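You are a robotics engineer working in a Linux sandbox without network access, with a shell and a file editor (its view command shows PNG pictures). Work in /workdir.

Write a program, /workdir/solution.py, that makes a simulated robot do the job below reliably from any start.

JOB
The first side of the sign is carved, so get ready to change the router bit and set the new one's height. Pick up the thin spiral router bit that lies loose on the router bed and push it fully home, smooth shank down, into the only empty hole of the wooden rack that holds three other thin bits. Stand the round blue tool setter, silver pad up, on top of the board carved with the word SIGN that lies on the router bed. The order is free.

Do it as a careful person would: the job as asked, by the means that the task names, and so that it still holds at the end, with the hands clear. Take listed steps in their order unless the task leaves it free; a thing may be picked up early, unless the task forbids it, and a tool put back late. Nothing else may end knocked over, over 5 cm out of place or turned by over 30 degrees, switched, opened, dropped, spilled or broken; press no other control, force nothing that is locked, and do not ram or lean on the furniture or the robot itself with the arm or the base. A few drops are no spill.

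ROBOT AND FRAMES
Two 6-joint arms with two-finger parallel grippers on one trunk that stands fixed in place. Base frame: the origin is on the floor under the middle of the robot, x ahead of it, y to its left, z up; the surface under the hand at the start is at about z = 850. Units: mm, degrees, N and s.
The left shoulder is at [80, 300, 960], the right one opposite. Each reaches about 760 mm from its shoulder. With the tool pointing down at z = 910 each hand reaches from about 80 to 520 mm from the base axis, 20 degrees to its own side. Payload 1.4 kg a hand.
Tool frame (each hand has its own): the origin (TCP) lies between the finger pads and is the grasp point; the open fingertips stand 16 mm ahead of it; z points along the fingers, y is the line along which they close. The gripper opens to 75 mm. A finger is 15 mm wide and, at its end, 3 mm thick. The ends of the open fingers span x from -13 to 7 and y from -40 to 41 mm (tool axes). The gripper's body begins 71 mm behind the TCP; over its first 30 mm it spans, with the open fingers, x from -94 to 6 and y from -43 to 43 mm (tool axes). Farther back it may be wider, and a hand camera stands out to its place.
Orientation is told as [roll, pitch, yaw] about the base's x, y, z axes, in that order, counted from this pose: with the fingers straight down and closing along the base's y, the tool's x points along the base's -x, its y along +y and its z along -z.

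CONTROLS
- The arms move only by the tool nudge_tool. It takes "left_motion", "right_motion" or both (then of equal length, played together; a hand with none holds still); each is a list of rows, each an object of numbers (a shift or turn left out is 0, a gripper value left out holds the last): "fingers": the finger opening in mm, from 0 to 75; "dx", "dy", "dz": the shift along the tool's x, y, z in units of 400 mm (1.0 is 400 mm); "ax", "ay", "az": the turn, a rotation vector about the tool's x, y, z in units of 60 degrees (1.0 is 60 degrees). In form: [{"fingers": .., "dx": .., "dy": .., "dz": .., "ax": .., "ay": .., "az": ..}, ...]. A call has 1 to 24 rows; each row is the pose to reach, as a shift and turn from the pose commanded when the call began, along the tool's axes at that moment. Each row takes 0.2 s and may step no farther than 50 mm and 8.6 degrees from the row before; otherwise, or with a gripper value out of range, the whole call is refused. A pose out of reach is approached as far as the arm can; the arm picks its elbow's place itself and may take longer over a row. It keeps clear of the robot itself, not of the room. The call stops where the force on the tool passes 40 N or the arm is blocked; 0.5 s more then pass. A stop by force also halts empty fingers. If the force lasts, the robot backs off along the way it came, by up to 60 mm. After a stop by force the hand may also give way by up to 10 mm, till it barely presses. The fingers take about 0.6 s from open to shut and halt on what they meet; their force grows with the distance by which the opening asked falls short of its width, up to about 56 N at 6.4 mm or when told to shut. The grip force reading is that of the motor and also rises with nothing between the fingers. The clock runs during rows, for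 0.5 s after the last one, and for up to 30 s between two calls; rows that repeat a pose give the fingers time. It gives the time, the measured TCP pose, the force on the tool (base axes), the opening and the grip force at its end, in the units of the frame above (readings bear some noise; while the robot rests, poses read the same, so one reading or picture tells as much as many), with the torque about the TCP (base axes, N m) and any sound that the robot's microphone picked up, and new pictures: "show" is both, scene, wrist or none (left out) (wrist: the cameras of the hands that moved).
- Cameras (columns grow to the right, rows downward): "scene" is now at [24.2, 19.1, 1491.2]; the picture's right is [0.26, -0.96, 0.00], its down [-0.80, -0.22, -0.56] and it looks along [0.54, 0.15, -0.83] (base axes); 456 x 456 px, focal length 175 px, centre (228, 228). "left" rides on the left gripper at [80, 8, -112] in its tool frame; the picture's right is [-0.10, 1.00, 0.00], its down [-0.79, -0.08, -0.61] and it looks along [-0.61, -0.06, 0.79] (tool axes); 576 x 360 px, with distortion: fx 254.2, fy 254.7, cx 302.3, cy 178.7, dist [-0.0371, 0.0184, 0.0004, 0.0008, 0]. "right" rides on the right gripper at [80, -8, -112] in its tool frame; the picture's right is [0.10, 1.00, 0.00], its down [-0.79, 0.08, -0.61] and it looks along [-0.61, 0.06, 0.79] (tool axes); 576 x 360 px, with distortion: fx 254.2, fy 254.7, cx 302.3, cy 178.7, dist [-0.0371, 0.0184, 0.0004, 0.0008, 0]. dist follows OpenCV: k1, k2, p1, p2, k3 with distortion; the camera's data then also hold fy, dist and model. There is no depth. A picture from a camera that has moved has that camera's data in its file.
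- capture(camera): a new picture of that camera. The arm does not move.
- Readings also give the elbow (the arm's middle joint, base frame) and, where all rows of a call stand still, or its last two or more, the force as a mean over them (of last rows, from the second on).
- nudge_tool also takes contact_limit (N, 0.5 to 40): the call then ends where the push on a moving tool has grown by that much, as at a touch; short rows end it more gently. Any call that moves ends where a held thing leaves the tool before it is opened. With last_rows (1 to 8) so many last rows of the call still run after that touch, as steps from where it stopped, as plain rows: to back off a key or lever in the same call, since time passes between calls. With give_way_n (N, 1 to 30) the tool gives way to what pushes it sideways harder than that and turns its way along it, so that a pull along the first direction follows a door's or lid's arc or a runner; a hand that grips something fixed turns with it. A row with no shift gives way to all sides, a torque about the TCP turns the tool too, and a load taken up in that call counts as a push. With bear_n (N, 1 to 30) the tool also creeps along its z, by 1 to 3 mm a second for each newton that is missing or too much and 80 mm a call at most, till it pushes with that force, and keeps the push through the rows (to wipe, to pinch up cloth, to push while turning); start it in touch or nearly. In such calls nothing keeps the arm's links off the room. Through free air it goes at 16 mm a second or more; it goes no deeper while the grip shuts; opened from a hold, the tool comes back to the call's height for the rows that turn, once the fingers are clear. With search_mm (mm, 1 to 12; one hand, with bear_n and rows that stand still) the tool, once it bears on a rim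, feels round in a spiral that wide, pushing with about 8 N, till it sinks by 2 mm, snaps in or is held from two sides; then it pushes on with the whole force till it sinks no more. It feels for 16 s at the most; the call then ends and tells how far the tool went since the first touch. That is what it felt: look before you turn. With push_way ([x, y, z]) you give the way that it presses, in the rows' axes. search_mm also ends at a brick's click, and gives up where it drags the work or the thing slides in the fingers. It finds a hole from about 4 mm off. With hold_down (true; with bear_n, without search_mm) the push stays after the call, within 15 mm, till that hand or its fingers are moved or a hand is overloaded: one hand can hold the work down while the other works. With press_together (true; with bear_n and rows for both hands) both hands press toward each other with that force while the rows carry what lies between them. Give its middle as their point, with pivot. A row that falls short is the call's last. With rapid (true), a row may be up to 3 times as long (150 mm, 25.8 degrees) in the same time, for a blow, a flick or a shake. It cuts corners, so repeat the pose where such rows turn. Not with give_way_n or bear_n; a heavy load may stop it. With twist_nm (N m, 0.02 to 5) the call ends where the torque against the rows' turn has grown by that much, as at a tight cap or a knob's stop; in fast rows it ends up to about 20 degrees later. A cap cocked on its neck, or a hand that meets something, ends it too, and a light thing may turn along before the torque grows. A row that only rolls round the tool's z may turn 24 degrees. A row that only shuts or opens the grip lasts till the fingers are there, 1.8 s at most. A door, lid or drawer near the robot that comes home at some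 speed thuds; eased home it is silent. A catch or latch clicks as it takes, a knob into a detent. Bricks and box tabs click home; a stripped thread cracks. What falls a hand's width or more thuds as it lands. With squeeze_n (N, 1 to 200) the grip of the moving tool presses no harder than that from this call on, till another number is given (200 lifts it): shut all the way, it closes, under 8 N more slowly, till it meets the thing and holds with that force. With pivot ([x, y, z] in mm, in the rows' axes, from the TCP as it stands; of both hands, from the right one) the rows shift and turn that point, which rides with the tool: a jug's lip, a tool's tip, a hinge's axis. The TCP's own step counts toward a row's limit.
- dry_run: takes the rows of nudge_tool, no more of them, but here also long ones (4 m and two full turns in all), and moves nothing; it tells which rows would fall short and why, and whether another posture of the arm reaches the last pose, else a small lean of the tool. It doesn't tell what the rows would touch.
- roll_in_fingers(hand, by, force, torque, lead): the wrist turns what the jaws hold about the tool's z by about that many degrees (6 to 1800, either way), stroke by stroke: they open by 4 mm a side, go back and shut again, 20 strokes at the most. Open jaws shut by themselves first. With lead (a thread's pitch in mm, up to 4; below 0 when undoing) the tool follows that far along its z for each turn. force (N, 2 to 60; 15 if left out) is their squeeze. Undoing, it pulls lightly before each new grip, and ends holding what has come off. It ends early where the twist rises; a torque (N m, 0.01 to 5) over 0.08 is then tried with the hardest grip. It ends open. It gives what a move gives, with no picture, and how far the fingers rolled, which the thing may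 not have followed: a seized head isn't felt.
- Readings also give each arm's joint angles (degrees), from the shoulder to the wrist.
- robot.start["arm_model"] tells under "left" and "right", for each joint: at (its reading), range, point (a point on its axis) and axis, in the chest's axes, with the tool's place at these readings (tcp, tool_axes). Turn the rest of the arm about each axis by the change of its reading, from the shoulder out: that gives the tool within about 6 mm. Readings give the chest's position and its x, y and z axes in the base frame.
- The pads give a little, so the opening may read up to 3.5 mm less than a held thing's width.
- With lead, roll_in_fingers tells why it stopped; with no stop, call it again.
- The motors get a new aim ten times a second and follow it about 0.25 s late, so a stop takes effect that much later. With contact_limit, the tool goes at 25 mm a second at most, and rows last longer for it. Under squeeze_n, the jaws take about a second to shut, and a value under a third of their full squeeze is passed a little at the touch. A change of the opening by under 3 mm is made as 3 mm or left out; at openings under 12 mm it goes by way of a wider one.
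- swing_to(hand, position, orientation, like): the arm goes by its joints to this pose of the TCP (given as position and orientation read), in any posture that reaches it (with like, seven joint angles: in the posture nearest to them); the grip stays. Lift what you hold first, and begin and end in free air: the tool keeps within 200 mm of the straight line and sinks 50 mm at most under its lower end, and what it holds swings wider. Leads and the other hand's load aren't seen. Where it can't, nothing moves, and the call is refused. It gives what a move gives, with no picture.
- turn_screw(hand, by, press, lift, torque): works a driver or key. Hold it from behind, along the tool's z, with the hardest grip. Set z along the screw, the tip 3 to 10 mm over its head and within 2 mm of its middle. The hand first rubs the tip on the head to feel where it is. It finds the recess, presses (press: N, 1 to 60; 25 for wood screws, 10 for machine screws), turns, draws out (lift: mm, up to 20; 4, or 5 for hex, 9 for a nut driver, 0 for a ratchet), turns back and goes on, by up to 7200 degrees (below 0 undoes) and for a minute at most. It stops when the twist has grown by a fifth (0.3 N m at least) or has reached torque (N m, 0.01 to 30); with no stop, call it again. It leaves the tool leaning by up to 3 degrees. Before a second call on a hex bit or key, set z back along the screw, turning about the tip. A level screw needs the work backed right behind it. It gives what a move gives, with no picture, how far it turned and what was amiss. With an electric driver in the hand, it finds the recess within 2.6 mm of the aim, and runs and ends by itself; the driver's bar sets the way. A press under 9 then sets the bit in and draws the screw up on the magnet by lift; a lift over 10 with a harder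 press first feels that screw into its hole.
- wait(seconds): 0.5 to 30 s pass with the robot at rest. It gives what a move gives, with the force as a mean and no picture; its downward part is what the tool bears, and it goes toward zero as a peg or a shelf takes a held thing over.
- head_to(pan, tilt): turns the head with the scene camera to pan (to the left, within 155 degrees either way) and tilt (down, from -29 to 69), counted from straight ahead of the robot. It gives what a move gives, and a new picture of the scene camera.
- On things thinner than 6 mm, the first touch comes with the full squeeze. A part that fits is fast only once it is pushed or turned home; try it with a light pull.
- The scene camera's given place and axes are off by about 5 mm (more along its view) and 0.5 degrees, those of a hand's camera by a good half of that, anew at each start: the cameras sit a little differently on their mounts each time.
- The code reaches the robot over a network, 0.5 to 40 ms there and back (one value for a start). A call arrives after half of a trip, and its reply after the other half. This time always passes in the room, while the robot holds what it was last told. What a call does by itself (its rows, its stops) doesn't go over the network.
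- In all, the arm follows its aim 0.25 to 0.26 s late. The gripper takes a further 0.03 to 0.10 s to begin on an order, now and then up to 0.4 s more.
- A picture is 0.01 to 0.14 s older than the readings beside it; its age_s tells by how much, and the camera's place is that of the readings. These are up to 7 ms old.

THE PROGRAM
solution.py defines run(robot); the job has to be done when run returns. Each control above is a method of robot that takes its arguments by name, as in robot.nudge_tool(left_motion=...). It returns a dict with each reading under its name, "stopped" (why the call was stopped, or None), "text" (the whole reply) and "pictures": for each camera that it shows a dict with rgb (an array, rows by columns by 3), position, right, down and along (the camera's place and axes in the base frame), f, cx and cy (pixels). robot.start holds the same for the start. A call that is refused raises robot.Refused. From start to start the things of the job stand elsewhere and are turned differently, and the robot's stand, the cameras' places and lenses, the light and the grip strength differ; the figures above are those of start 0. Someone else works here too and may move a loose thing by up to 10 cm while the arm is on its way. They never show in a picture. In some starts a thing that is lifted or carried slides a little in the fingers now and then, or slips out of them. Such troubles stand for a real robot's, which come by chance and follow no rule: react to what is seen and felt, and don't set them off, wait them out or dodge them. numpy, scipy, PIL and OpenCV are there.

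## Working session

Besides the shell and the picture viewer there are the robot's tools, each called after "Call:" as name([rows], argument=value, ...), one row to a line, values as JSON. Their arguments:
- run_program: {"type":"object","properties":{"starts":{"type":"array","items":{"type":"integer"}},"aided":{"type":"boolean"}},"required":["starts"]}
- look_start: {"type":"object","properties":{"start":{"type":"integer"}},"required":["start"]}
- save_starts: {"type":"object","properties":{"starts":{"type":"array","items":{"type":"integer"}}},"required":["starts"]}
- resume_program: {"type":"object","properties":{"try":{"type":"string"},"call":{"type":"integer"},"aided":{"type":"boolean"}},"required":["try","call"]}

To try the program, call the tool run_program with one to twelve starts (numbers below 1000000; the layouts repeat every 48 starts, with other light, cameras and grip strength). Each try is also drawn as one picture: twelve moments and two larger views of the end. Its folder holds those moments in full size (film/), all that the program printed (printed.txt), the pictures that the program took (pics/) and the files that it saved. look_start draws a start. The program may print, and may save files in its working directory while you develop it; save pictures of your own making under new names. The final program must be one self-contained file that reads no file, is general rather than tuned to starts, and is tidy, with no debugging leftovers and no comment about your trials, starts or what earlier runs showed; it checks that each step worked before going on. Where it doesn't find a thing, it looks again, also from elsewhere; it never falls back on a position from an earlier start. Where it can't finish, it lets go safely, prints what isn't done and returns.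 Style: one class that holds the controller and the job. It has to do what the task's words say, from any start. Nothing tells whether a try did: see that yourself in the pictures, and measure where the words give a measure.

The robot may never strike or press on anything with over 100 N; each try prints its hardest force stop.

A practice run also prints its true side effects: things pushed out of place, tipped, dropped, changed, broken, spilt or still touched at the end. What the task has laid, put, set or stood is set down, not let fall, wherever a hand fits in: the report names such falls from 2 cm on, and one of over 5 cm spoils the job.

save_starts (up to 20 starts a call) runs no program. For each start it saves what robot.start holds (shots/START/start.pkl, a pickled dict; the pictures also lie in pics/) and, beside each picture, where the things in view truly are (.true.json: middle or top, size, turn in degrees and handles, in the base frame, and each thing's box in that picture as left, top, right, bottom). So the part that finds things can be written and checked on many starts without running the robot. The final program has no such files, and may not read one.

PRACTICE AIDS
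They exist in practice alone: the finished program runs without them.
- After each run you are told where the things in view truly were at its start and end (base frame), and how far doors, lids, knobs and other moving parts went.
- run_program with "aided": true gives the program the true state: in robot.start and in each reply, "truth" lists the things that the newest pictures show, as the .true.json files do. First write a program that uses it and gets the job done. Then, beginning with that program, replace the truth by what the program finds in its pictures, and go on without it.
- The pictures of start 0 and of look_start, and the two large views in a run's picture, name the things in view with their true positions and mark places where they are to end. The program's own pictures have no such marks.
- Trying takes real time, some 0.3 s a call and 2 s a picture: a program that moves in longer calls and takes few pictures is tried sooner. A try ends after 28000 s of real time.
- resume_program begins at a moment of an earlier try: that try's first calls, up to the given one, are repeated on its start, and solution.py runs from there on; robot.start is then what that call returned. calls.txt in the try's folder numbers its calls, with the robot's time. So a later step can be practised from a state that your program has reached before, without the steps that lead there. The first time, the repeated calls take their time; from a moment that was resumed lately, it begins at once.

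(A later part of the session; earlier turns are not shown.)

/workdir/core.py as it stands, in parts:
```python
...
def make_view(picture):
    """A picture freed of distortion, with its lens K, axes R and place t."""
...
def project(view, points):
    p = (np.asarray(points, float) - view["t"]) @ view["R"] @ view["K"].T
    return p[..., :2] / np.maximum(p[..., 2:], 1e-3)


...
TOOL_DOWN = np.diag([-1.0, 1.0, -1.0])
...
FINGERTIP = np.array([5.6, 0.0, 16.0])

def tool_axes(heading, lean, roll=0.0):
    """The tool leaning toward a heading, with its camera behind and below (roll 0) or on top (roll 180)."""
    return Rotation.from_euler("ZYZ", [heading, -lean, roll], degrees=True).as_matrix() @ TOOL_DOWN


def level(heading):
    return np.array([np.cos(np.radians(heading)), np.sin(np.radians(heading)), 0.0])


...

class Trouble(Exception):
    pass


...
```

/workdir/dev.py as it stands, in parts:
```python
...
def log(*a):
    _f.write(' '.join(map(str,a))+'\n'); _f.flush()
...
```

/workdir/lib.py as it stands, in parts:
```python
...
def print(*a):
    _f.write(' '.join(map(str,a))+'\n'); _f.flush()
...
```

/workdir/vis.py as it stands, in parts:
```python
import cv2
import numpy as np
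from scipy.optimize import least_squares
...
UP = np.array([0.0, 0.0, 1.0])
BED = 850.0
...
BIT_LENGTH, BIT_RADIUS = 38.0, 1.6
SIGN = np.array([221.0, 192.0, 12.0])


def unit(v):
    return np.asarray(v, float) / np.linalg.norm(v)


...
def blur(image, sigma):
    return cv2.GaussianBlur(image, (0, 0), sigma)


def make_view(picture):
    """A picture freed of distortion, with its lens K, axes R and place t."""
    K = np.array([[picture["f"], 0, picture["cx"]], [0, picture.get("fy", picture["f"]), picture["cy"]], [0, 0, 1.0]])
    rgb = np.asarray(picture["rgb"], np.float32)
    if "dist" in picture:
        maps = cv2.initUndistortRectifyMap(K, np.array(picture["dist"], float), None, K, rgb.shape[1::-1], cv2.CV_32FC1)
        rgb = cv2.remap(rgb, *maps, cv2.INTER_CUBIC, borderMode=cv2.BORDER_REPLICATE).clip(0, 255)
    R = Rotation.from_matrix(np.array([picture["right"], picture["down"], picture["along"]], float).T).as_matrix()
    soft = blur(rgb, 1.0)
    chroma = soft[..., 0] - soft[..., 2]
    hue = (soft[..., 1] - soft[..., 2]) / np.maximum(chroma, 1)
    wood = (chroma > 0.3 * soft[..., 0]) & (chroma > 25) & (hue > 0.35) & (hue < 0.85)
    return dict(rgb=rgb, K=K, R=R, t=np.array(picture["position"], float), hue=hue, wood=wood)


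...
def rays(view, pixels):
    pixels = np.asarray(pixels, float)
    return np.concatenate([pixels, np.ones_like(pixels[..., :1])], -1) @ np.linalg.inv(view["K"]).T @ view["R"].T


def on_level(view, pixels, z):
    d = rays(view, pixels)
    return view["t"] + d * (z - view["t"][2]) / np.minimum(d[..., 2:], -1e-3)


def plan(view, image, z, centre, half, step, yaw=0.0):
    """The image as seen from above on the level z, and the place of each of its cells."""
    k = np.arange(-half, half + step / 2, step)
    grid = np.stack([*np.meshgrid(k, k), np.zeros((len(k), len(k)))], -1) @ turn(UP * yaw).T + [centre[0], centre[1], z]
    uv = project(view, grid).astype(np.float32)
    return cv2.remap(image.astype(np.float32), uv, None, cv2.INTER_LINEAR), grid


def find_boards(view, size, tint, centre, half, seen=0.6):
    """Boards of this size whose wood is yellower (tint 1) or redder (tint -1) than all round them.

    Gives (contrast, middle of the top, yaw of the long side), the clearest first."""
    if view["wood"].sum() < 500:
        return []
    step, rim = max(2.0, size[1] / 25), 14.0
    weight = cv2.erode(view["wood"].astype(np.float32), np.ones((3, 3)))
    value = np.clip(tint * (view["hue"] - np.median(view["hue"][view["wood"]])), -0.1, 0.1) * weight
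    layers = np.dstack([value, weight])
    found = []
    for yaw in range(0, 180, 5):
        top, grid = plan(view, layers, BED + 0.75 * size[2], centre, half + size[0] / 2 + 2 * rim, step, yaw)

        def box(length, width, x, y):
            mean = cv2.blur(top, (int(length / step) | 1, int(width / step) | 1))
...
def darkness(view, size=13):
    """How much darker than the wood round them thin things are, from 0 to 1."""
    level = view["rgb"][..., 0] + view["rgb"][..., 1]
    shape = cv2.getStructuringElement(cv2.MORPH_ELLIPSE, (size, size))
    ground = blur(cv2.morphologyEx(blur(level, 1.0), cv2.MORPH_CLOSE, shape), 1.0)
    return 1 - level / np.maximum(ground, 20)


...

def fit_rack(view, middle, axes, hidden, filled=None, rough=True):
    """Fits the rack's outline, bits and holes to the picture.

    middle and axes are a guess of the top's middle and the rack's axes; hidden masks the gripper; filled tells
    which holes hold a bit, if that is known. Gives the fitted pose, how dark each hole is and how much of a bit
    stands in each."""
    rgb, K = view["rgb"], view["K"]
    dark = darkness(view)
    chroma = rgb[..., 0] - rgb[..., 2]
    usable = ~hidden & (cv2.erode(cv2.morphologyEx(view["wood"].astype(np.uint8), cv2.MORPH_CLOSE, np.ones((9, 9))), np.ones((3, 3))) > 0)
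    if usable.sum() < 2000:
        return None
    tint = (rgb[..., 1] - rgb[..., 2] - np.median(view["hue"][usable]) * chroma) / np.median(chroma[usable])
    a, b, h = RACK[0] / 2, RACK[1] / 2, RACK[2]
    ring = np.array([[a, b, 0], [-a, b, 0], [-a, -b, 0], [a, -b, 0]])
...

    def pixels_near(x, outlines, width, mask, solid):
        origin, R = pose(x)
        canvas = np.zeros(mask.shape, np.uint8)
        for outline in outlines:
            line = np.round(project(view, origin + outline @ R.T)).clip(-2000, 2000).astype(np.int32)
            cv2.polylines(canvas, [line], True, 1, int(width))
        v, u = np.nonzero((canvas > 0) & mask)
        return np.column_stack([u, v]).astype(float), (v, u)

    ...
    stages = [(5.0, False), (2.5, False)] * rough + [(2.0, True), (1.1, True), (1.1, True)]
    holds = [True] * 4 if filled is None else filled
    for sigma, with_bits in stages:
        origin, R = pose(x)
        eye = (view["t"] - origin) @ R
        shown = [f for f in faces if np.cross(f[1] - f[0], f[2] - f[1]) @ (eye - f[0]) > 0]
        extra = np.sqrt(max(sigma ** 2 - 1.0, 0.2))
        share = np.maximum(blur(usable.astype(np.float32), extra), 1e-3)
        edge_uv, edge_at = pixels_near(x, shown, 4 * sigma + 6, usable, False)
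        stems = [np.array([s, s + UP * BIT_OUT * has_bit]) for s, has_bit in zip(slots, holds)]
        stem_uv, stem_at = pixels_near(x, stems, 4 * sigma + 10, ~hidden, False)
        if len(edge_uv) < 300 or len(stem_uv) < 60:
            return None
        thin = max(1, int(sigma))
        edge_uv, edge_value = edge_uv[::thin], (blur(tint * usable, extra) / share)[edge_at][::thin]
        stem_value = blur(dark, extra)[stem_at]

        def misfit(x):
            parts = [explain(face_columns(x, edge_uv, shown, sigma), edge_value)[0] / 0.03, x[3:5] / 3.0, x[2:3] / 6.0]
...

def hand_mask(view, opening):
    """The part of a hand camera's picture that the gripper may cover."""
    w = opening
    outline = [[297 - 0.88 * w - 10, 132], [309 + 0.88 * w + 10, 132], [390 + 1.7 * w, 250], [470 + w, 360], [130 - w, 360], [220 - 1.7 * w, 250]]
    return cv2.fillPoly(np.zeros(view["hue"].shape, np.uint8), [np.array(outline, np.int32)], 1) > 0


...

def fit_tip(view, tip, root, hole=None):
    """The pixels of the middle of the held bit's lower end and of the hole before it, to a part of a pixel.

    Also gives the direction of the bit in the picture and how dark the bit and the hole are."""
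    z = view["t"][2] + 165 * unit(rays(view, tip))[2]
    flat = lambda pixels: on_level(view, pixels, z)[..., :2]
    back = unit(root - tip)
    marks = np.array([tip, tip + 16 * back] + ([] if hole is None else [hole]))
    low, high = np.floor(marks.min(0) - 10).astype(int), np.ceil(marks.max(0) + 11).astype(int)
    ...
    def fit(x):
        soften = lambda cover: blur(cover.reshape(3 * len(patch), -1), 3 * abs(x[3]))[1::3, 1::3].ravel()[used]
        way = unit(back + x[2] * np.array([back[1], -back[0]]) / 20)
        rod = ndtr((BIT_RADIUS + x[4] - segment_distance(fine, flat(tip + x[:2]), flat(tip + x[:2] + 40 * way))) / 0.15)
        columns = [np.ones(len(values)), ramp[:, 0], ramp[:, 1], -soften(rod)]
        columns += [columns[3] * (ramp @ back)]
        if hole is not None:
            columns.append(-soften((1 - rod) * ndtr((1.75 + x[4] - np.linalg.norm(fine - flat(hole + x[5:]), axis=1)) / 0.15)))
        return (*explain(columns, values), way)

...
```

View /workdir/v/a.png

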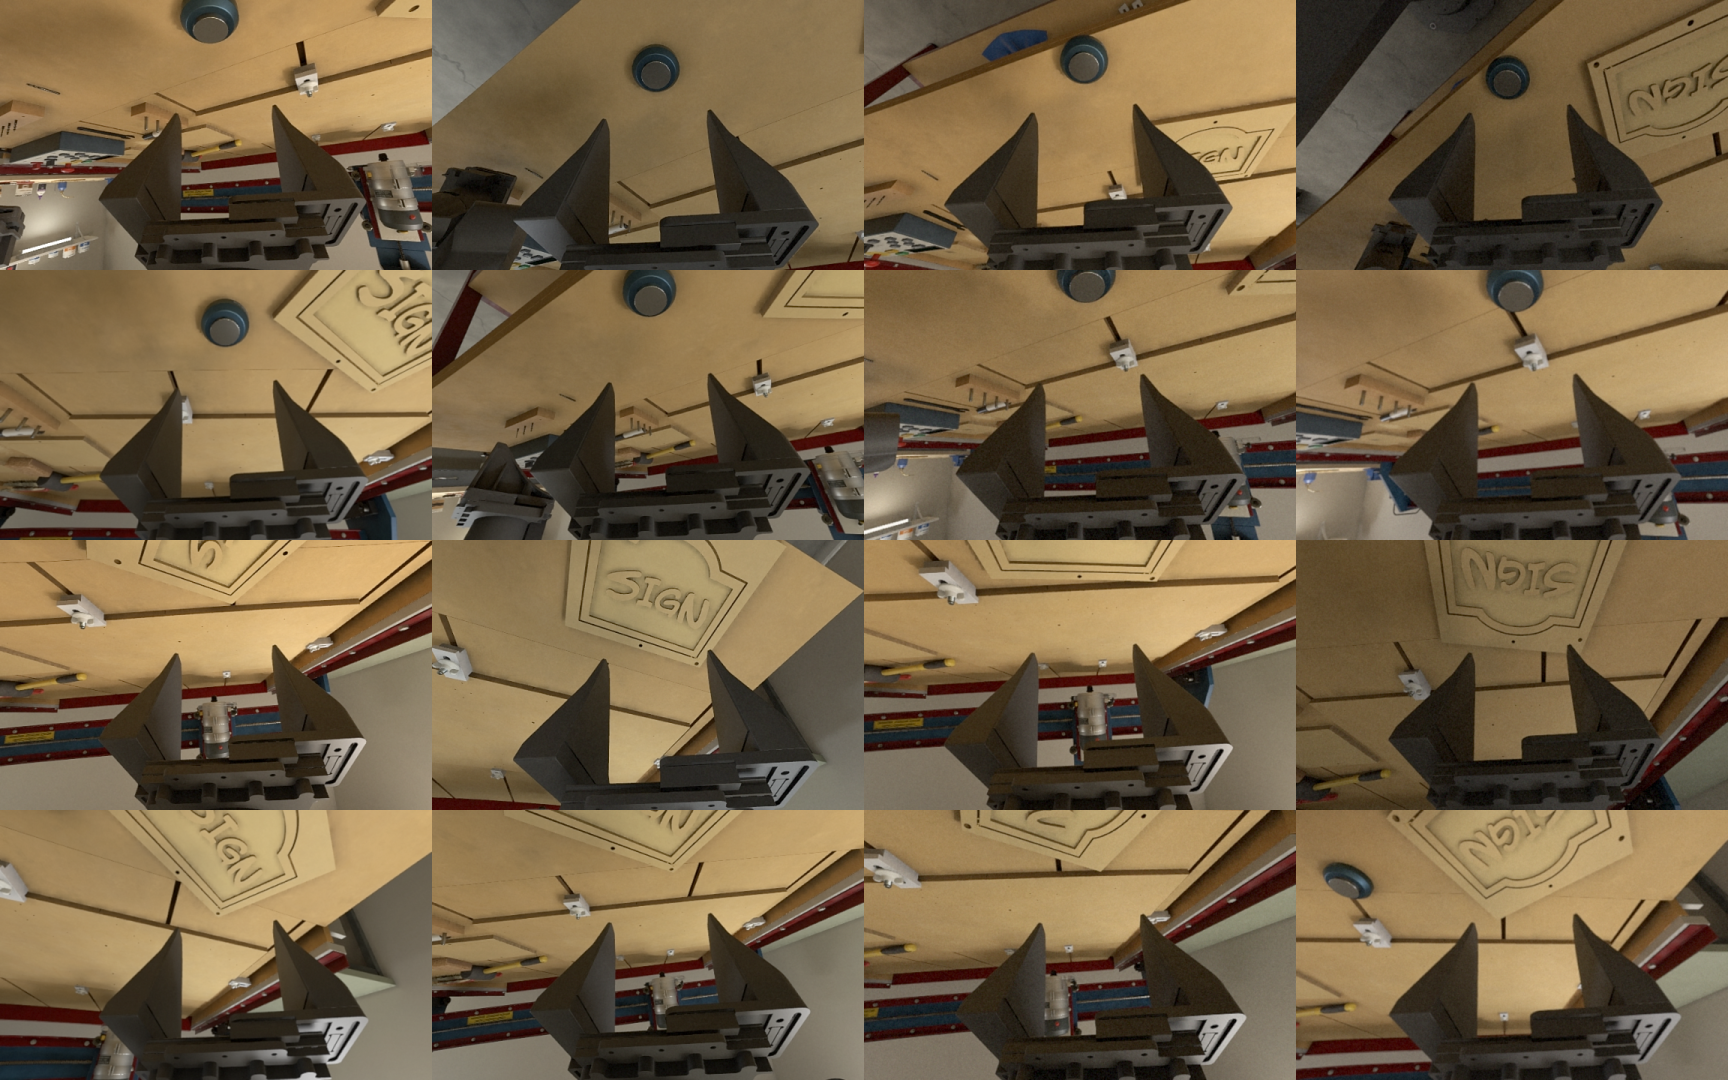

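```bash
cd /workdir && cat > t10.py <<'E'
from core import *
import pickle
FINGER=np.array([[[6,0,17],[6,3,17],[-4,7,-2],[-16,0,-2],[-5,0,17]],
 [[-4,0,-2],[-4,7,-2],[-20,26,-30],[-34,35,-62],[-34,0,-62]]],float)
ims=[]
for f,h in (('runs/012_start1/bit.pkl','right'),('runs/012_start7/setter.pkl','left'),('shots/0/start.pkl','right'),('runs/012_start1/low.pkl','right')):
    r=pickle.load(open(f,'rb'))
    if 'pic' not in r: r=dict(pic=r['pictures'][h],now=r)
    v=make_view(r['pic']); n=r['now']; w=n[h+'_grip_width']
    R=Rotation.from_euler("xyz", n[h + "_orientation"], degrees=True).as_matrix() @ TOOL_DOWN; p=np.array(n[h+'_position'])
    im=cv2.resize((255*(v['rgb'][110:,100:500,::-1]/255)**.6).astype(np.uint8),None,fx=2,fy=2,interpolation=cv2.INTER_CUBIC)
    pts=np.array([[6,0,17],[6,3,17],[-3,7,-3],[-12,24,-26],[-12,31,-48],[-40,31,-48],[-40,0,-48],[-12,0,-48],[-12,0,17]],float)
    for s in (1,-1):
        for q in pts:
            uv=(project(v,p+R@((q+[0,w/2,0])*[1,s,1]))-[100,110])*2+.5; cv2.circle(im,tuple(map(int,uv)),2,(0,0,255),-1)
    for q in [[6,43,-71],[6,-43,-71],[-94,43,-71],[-94,-43,-71]]:
        uv=(project(v,p+R@np.array(q))-[100,110])*2; cv2.circle(im,tuple(map(int,uv)),3,(0,255,0),-1)
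    ims.append(im)
cv2.imwrite('v/a.png',np.vstack([np.hstack(ims[:2]),np.hstack(ims[2:])]))
E
python t10.py
```

```text
(no output)
```

View /workdir/v/a.png

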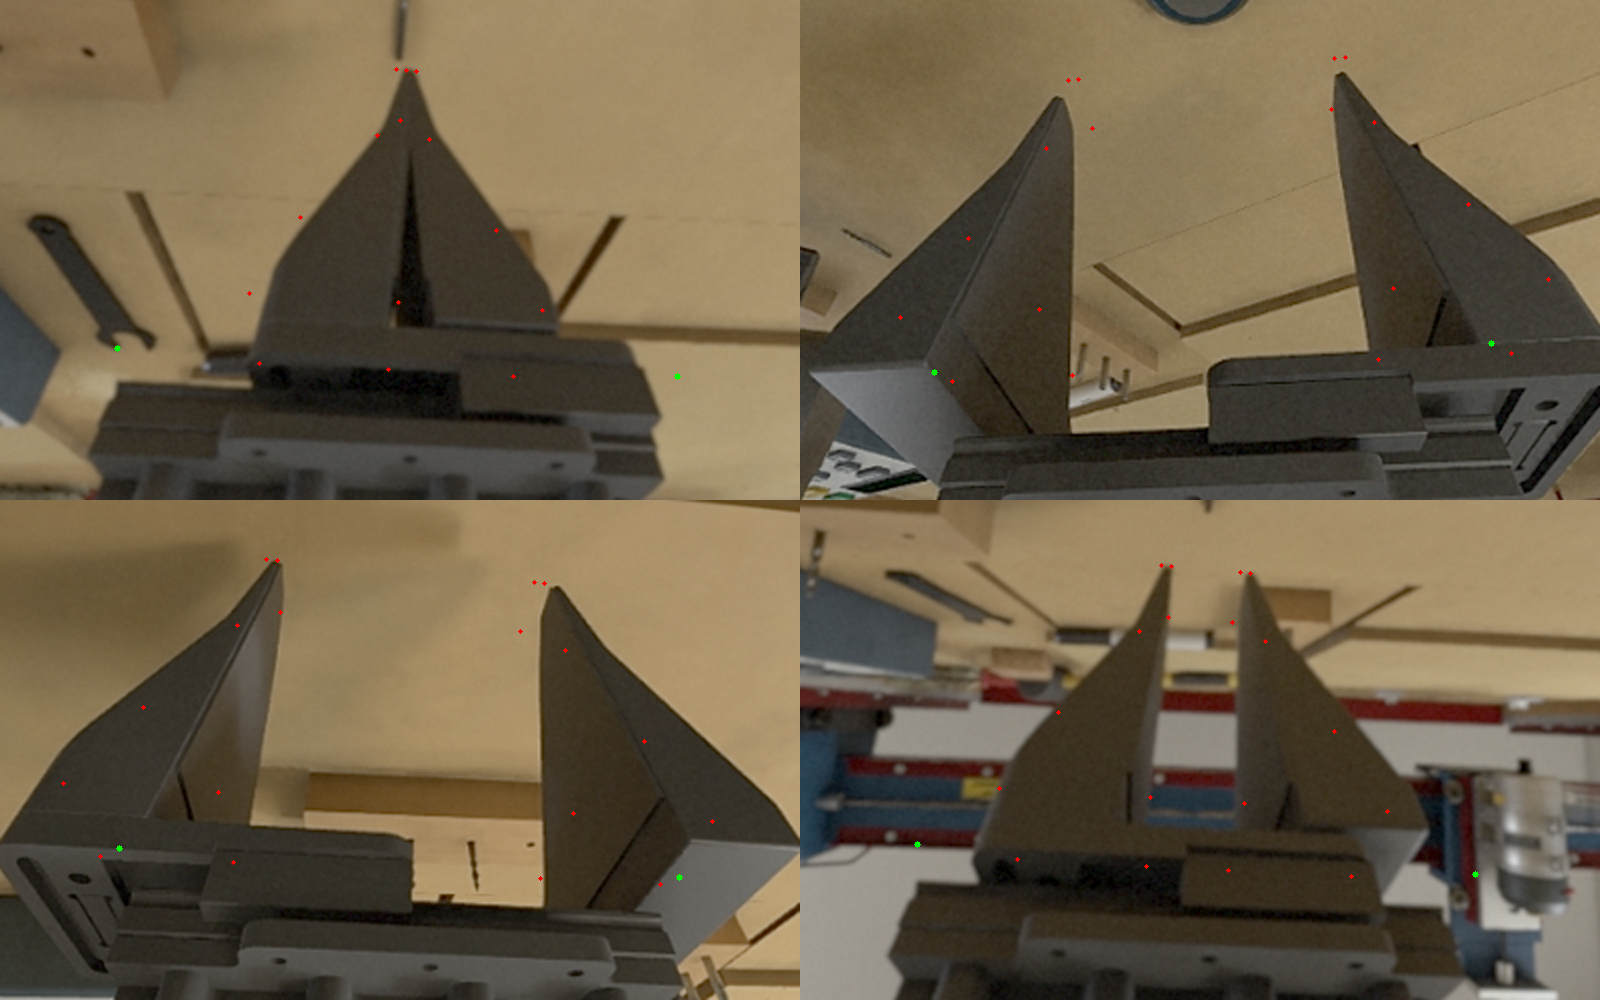

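```bash
cd /workdir && mkdir -p src && cp vis.py vis_old.py && python - <<'E'
s=open('vis_old.py').read()
head=s[:s.index('def hand_mask')]
head=head.replace('''import cv2
import numpy as np''','''"""Racks the loose router bit and stands the tool setter on the carved sign.

The left hand moves the setter. The right hand pinches the bit near its cutting end and swings it upright against the
bed's front edge, so that the hand's camera sees both the shank's end and the hole while the bit is lowered.
"""
import cv2
import numpy as np''')
head=head.replace('''SIGN = np.array([221.0, 192.0, 12.0])
''','''HOLE_DEPTH, HOLE_RADIUS = 16.0, 2.0
SIGN = np.array([221.0, 192.0, 12.0])
SETTER_RINGS = np.array([[27.0, 0.0], [27.0, 8.0], [22.0, 16.0]])
''').replace('1.7)','HOLE_RADIUS)').replace(', mask, solid)',', mask)').replace('usable, False)','usable)').replace('~hidden, False)','~hidden)')
head=head.replace('def fit_rack(view, middle, axes, hidden, filled=None, rough=True):','def fit_rack(view, middle, axes, filled=None, rough=True):')
head=head.replace('''middle and axes are a guess of the top's middle and the rack's axes; hidden masks the gripper; filled tells
    which holes hold a bit, if that is known. Gives the fitted pose, how dark each hole is and how much of a bit
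    stands in each."""
    rgb, K = view["rgb"], view["K"]''','''middle and axes are a guess of the top's middle and the rack's axes; filled tells which holes hold a bit, if that
    is known. Gives the fitted pose, how dark each hole is and how much of a bit stands in each."""
    rgb, K, hidden = view["rgb"], view["K"], view["hidden"]''')
head=head.replace('hue=hue, wood=wood)','hue=hue, wood=wood, hidden=np.zeros_like(wood))')
head=head.replace('cv2.erode(view["wood"].astype(np.float32), np.ones((3, 3)))','cv2.erode((view["wood"] & ~view["hidden"]).astype(np.float32), np.ones((3, 3)))')
open('src/a_vision.py','w').write(head.rstrip()+'\n')
E
cat > src/b_vision.py <<'E'


def find_fingertip(view, guess):
    """How well the wedge of the shut fingers matches near this pixel, and the pixel of its tip."""
    v, u = np.mgrid[-9:32, -24:25]
    wedge = ndtr((np.interp(v, [0, 26, 32], [3.0, 10.5, 14.0]) - np.abs(u)) / 0.9) * ndtr(v / 0.9)
    u0, v0 = np.round(guess).astype(int) - [24 + 16, 9 + 16]
    light = view["rgb"][v0:v0 + 73, u0:u0 + 81, 0]
    match = cv2.matchTemplate(np.ascontiguousarray(light), -wedge.astype(np.float32), cv2.TM_CCOEFF_NORMED)
    _, score, _, at = cv2.minMaxLoc(cv2.resize(match, None, fx=5, fy=5, interpolation=cv2.INTER_CUBIC))
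    return score, (np.array(at) - 2) / 5 + [u0 + 24, v0 + 9]


def hand_mask(shape, tip, slope, opening):
    """The part of a hand camera's picture that the gripper covers; slope is that of the line along which it closes."""
    w = opening
    finger = np.array([[0.88 * w - 4, -3], [0.93 * w + 6, -3], [1.05 * w + 15, 24], [1.6 * w + 74, 96], [1.8 * w + 86, 122],
                       [1.8 * w + 86, 260], [0.8 * w - 4, 260]])
    body = np.array([[-125, 116], [125, 116], [190, 160], [190, 260], [-190, 260], [-190, 160]], float)
    mask = np.zeros(shape, np.uint8)
    for part, rise in ((finger, 0.9 * w * slope), (finger * [-1, 1], -0.9 * w * slope), (body, 0)):
        cv2.fillPoly(mask, [np.round(part + tip + [0, rise]).astype(np.int32)], 1)
    return mask > 0


def find_front_edge(view, z, centre, half):
    """Where the bed's light top meets its darker front face: a point of that edge and the heading across it."""
    layers = np.dstack([np.log(view["rgb"][..., 0] + view["rgb"][..., 1] + 10), view["wood"] & ~view["hidden"]])
    step = max(1.0, half / 80)
    best = (0.15, None)
    for yaw in np.arange(-15, 15.1, 1.0):
        top, grid = plan(view, layers, z, centre, half, step, yaw)
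        good = cv2.erode((top[..., 1] > 0.99).astype(np.uint8), np.ones((1, 7)))[:, 2:-2]
        rise = np.clip(top[:, 4:, 0] - top[:, :-4, 0], -0.2, 1.0) * good
        score = blur(rise.sum(0)[None] / np.maximum(good.sum(0), 0.4 * len(top)), 1.0)[0]
        i = int(np.argmax(score))
        if score[i] > best[0]:
            best = (score[i], (grid[len(grid) // 2, i + 2], float(yaw)))
    return best[1]


def find_setters(view, by_size):
    """Blue discs of the setter's shape with a grey middle, the bluest first: the middles of their feet.

    With by_size their height is taken from how large they look, else they are taken to stand on the bed."""
    soft = blur(view["rgb"], 0.8)
    blue = (soft[..., 2] - soft[..., 0]) / (soft[..., 2] + soft[..., 0] + 10)
    size = 7 if by_size else 3
    solid = cv2.morphologyEx(((blue > -0.14) & ~view["hidden"]).astype(np.uint8), cv2.MORPH_OPEN,
                             cv2.getStructuringElement(cv2.MORPH_ELLIPSE, (size, size)))
    count, labels, stats, centres = cv2.connectedComponentsWithStats(solid)
    ways = np.array([level(a)[:2] for a in range(0, 360, 15)])
    shape = np.array([level(a) * radius + UP * z for a in range(0, 360, 10) for radius, z in SETTER_RINGS])
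    found = []
    for i in range(1, count):
        if not (150 if by_size else 20) <= stats[i, 4] <= 16000 or rays(view, centres[i])[2] > -0.1:
            continue
        blob = (labels == i).astype(np.uint8)
        rim = cv2.dilate(blob, np.ones((9, 9))) > cv2.dilate(blob, np.ones((5, 5)))
        tint = np.percentile(blue[blob > 0], 85)
        if tint < (0.08 if by_size else -0.03) or view["wood"][rim].mean() < 0.6:
            continue
        outline = (np.argwhere(blob)[:, ::-1] @ ways.T).max(0) + 0.5
        guess = on_level(view, centres[i], BED + 10) - 10 * UP
        misfit = lambda p: np.r_[(project(view, p + shape) @ ways.T).max(0) - outline, (p[2] - BED) * (0.02 if by_size else 5)]
        foot = least_squares(misfit, guess, loss="soft_l1").x
        width = stats[i, 2]
        inner = np.percentile(blue[cv2.circle(np.zeros_like(blob), np.round(project(view, foot + 20 * UP)).astype(int).tolist(),
                                              max(1, width // 10), 1, -1) > 0].tolist() or [1], 50)
        if np.abs(misfit(foot)).mean() < 0.9 + 0.02 * width and abs(foot[2] - BED) < 40 and (inner < tint - 0.05 or not by_size):
            found.append((tint, foot))
    return [foot for _, foot in sorted(found, key=lambda f: -f[0])]


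def steel(view, size):
    """Like darkness, but also high where a thin thing glints."""
    chroma = blur(view["rgb"][..., 0] - view["rgb"][..., 2], 0.6)
    shape = cv2.getStructuringElement(cv2.MORPH_ELLIPSE, (size, size))
    ground = blur(cv2.morphologyEx(blur(chroma, 1.0), cv2.MORPH_CLOSE, shape), 1.0)
    return np.maximum(darkness(view, size), 0.9 - chroma / np.maximum(ground, 10))


def find_bits(view, z):
    """Thin steel rods of the bit's size that lie alone on the level z, the clearest first: (one end, other end)."""
    mark = blur(steel(view, 15), 0.7)
    count, labels, stats, _ = cv2.connectedComponentsWithStats(((mark > 0.2) & ~view["hidden"]).astype(np.uint8))
    found = []
    for i in range(1, count):
        if not 20 <= stats[i, 4] <= 1200:
            continue
        blob = (labels == i).astype(np.uint8)
        strength = np.percentile(mark[blob > 0], 85)
        pixels = np.argwhere((blob > 0) & (mark > 0.5 * strength))[:, ::-1]
        rim = cv2.dilate(blob, np.ones((11, 11))) > cv2.dilate(blob, np.ones((7, 7)))
        if len(pixels) < 15 or rim[[0, -1]].any() or rim[:, [0, -1]].any() or (view["wood"] & ~view["hidden"])[rim].mean() < 0.7:
            continue
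        middle = pixels.mean(0)
        axes = np.linalg.svd(pixels - middle, full_matrices=False)[2]
        along, width = (pixels - middle) @ axes[0], 3.5 * ((pixels - middle) @ axes[1]).std()
        sight = unit(rays(view, middle))
        expected = 2 * BIT_RADIUS * view["K"][0, 0] * max(-sight[2], 0.05) / (view["t"][2] - z)
        trim = 0.5 * expected * np.hypot(*sight[:2]) * abs(axes[0, 1]) - 0.3
        ends = on_level(view, middle + np.outer([along.min() + trim, along.max() - trim], axes[0]), z + BIT_RADIUS)
        length = np.linalg.norm(ends[1] - ends[0])
        clear = strength * np.exp(-((length - BIT_LENGTH) * -sight[2] / 11) ** 2)
        if clear > 0.25 and 24 < length < 58 and width < 1.25 * expected + 2.2 and sight[2] < -0.2:
            found.append((clear, ends))
    return [ends for _, ends in sorted(found, key=lambda f: -f[0])]


def roughness(view, a, b):
    """How much a rod's look changes along it between these pixels: flutes are rough, a shank is smooth."""
    way = unit(b - a)
    along, across = np.meshgrid(np.arange(0, np.linalg.norm(b - a), 0.5), np.arange(-3, 3.1, 0.5))
    uv = (a + along[..., None] * way + across[..., None] * [way[1], -way[0]]).astype(np.float32)
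    strip = cv2.remap(view["rgb"].sum(2), uv, None, cv2.INTER_CUBIC)
    smooth = lambda sigma: cv2.GaussianBlur(strip, (0, 0), sigmaX=sigma, sigmaY=0.8)
    return float(np.std(smooth(1.0) - smooth(5.0)))


def trace_rod(view, root, way, spread, slant):
    """Follows a dark rod from a pixel in about this direction: the pixel of its far end, or None."""
    dark = blur(steel(view, 17), 0.7)
    steps, side = np.arange(4, 85.0), np.array([-way[1], way[0]])
    best = (1.0, None)
    for start in np.arange(-spread, spread + 0.1, 1.0):
        for slope in np.arange(-slant, slant + 0.01, 0.025):
            line = root + np.outer(steps, way) + np.outer(start + slope * steps, side)
            beside = lambda by: cv2.remap(dark, (line + by * side).astype(np.float32)[None], None, cv2.INTER_LINEAR)[0]
            ridge = beside(0) - np.minimum(beside(-6), beside(6))
            total = np.cumsum(np.minimum(ridge, 0.25) + 0.1 * ridge - 0.17)
            end = int(np.argmax(total))
            if total[end] > best[0]:
                best = (total[end], line[end])
    return best[1]
E
python - <<'E'
s=open('/workdir/vis_old.py').read()
t=s[s.index('def fit_tip'):].replace('1.75 + x[4]','HOLE_RADIUS + x[4]').replace(', x=x)',')')
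open('/workdir/src/b_vision.py','a').write('\n\n'+t)
m=open('/workdir/motion.py').read()
m=m[:m.index('class Trouble')]
c,f=m[:m.index('def tool_axes')],m[m.index('def tool_axes'):]
open('/workdir/src/c_arm.py','w').write('\n\n'+f.rstrip()+'\n')
a=open('/workdir/src/a_vision.py').read()
a=a.replace('''[22.0, 16.0]])
''','''[22.0, 16.0]])

'''+c.strip()+'''
CAMERA = np.array([80.0, 0.0, -112.0])
SIGHT = np.array([-0.29, 0.0, 0.957])
CLEAR_HEIGHT = BED + 90.0
PICK_LEAN, PINCH_AT = 38.0, 9.0
''')
open('/workdir/src/a_vision.py','w').write(a)
E
cat src/a_vision.py src/b_vision.py src/c_arm.py > core.py
cat > t11.py <<'E'
from core import *
import pickle,glob
np.set_printoptions(precision=0,suppress=True)
def load(f):
    r=pickle.load(open(f,'rb')); v=make_view(r['pic']); h=r['cam']; n=r['now']
    if h!='scene':
        R=Rotation.from_euler("xyz", n[h + "_orientation"], degrees=True).as_matrix() @ TOOL_DOWN; p=np.array(n[h+'_position'])
        tip=project(v,p+R@FINGERTIP); v['tip']=tip
        v['hidden']=hand_mask(v['hue'].shape,tip,.1 if h=='right' else -.1,n[h+'_grip_width'])
    return v,{t['name']:t for t in r['truth'] or []}
if __name__=='__main__':
  for d in sorted(glob.glob('runs/012*')):
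    o=[d[-7:]]
    for nm in ('head','setter','sign'):
        v,T=load(f'{d}/{nm}.pkl'); S=np.array(load(f'{d}/head.pkl')[1]['tool setter']['centre'])-[0,0,8]
        o+=[nm,[f-S for f in find_setters(v,nm!='head')]]
    print(*o)
    o=['      ']
    for nm in ('survey','near','bit','low'):
        v,T=load(f'{d}/{nm}.pkl'); B=np.array(load(f'{d}/survey.pkl')[1]['bit rack']['centre'])+[-11,140,-8]
        o+=[nm,[((e.mean(0)-B)[:2],round(np.linalg.norm(e[0]-e[1]))) for e in find_bits(v,BED)]]
        if nm!='low': s,px=find_fingertip(v,v['tip']); o+=[f'({s:.2f} {px[0]:.1f} {px[1]:.1f})']
    print(*o)
E
python t11.py | sed 's/array//g'
```

```text
_start1 head [] setter [] sign [([ 12., -22., -11.])]
       survey [(([  25., -195.]), 29), (([  24., -164.]), 28)] (0.96 303.8 143.4) near [(([-14.,  -3.]), 38)] (0.98 304.0 143.4) bit [(([  34., -193.]), 40), (([  32., -157.]), 33), (([-6., -2.]), 36)] (0.96 303.8 143.6) low [(([-24.,  -2.]), 27), (([67., 47.]), 28)]
start17 head [] setter [([  5., -11., -16.])] sign []
       survey [(([131., 387.]), 53), (([  76., -118.]), 36), (([  79., -183.]), 40), (([  78., -151.]), 40)] (0.88 303.2 142.6) near [] (0.97 303.2 140.4) bit [(([-1.,  1.]), 39), (([128.,  65.]), 41)] (0.97 303.2 140.4) low [(([10.,  3.]), 42)]
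start22 head [] setter [([  6., -30., -12.])] sign []
       survey [(([ 80., 537.]), 40), (([ 508., -409.]), 28), (([  47., -194.]), 26), (([  46., -162.]), 25)] (0.96 303.8 146.4) near [(([ 0., -3.]), 37)] (0.98 303.8 146.4) bit [(([  39., -183.]), 37), (([1., 1.]), 37), (([  37., -148.]), 30), (([ 516., -429.]), 27)] (0.95 303.8 146.8) low [(([7., 2.]), 38), (([141.,  75.]), 24)]
start29 head [([15.,  9., -0.]), ([433., 440.,   0.]), ([741., 175.,  -0.])] setter [([16.,  1., -9.])] sign []
       survey [(([-13.,   1.]), 35), (([ 436., -384.]), 25)] (0.89 305.6 142.6) near [(([-7., -1.]), 37), (([ 449., -391.]), 28)] (0.98 305.6 141.8) bit [(([  35., -185.]), 37), (([-2.,  0.]), 37), (([  33., -150.]), 29)] (0.96 305.6 142.6) low [(([-9.,  1.]), 32)]
start34 head [] setter [] sign []
       survey [(([ 61., 577.]), 47)] (0.71 304.6 136.4) near [(([12.,  9.]), 42), (([  59., -132.]), 30)] (0.97 304.2 137.8) bit [(([-5.,  2.]), 39), (([131.,  60.]), 43)] (0.96 304.2 137.4) low [(([9., 6.]), 44), (([  1., -98.]), 30)]
start35 head [] setter [] sign []
       survey [(([173., 410.]), 52), (([  99., -165.]), 40), (([  99., -198.]), 40), (([  95., -130.]), 33), (([ 702., -475.]), 37)] (0.98 299.4 147.0) near [(([23., -0.]), 39)] (0.98 299.4 146.8) bit [(([  62., -160.]), 42), (([  65., -198.]), 50), (([ 9., -0.]), 32)] (0.92 299.4 146.6) low [(([45.,  4.]), 55)]
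_start5 head [] setter [] sign []
       survey [(([114., 348.]), 38), (([  58., -188.]), 34), (([  58., -157.]), 36), (([  55., -125.]), 33)] (0.98 302.8 145.8) near [(([ 490., -429.]), 26)] (0.97 302.8 145.0) bit [(([2., 0.]), 38), (([  62., -167.]), 56)] (0.98 302.8 145.4) low [(([7., 1.]), 38), (([139.,  67.]), 30)]
_start7 head [([-1.,  9., -0.]), ([486., 568.,   0.])] setter [([ 0., -8., -2.])] sign []
       survey [(([-7.,  5.]), 37), (([ 440., -380.]), 28)] (0.89 303.2 143.2) near [(([-4.,  1.]), 37), (([ 857., -466.]), 50)] (0.97 303.2 141.4) bit [(([  30., -177.]), 33), (([-3.,  0.]), 36), (([  29., -145.]), 27), (([ 425., -370.]), 25), (([ 443., -470.]), 30)] (0.98 303.2 141.4) low [(([-9.,  0.]), 31), (([-14., -93.]), 37), (([100.,  62.]), 26)]
```

```bash
cd /workdir && cat > t12.py <<'E'
from t11 import *
rows=[[],[],[]]
for d in sorted(glob.glob('runs/012*')):
    v,T=load(f'{d}/head.pkl'); S=np.array(T['tool setter']['centre']); u,w=project(v,S).astype(int)
    soft = blur(view:=v["rgb"], 0.8); blue = (soft[..., 2] - soft[..., 0]) / (soft[..., 2] + soft[..., 0] + 10)
    print(d,np.round(np.percentile(blue[w-6:w+7,u-6:u+7],[5,50,80,95])*100))
    rows[0].append(cv2.resize(v['rgb'][w-20:w+20,u-20:u+20],(200,200),interpolation=cv2.INTER_NEAREST))
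    rows[1].append(cv2.resize(np.dstack([(blue[w-20:w+20,u-20:u+20]+.4)*400]*3),(200,200),interpolation=cv2.INTER_NEAREST))
    v,T=load(f'{d}/setter.pkl'); u,w=project(v,S).astype(int); w=max(w,50)
    rows[2].append(cv2.resize(v['rgb'][w-50:w+50,u-50:u+50],(200,200),interpolation=cv2.INTER_CUBIC))
cv2.imwrite('v/a.png',(255*(np.vstack([np.hstack(r) for r in rows])[...,::-1].clip(0,255)/255)**.75).astype(np.uint8))
E
python t12.py
```

```text
runs/012_start1 [-37. -28.  -7.   8.]
runs/012_start17 [-46. -30.  -8.   0.]
runs/012_start22 [-27. -10.  -1.   7.]
runs/012_start29 [-34. -22.  -0.   9.]
runs/012_start34 [-39. -30.  -7.   4.]
runs/012_start35 [-39. -32.  -9.   5.]
runs/012_start5 [-39. -29.  -7.   5.]
runs/012_start7 [-32. -14.  -1.   8.]
```

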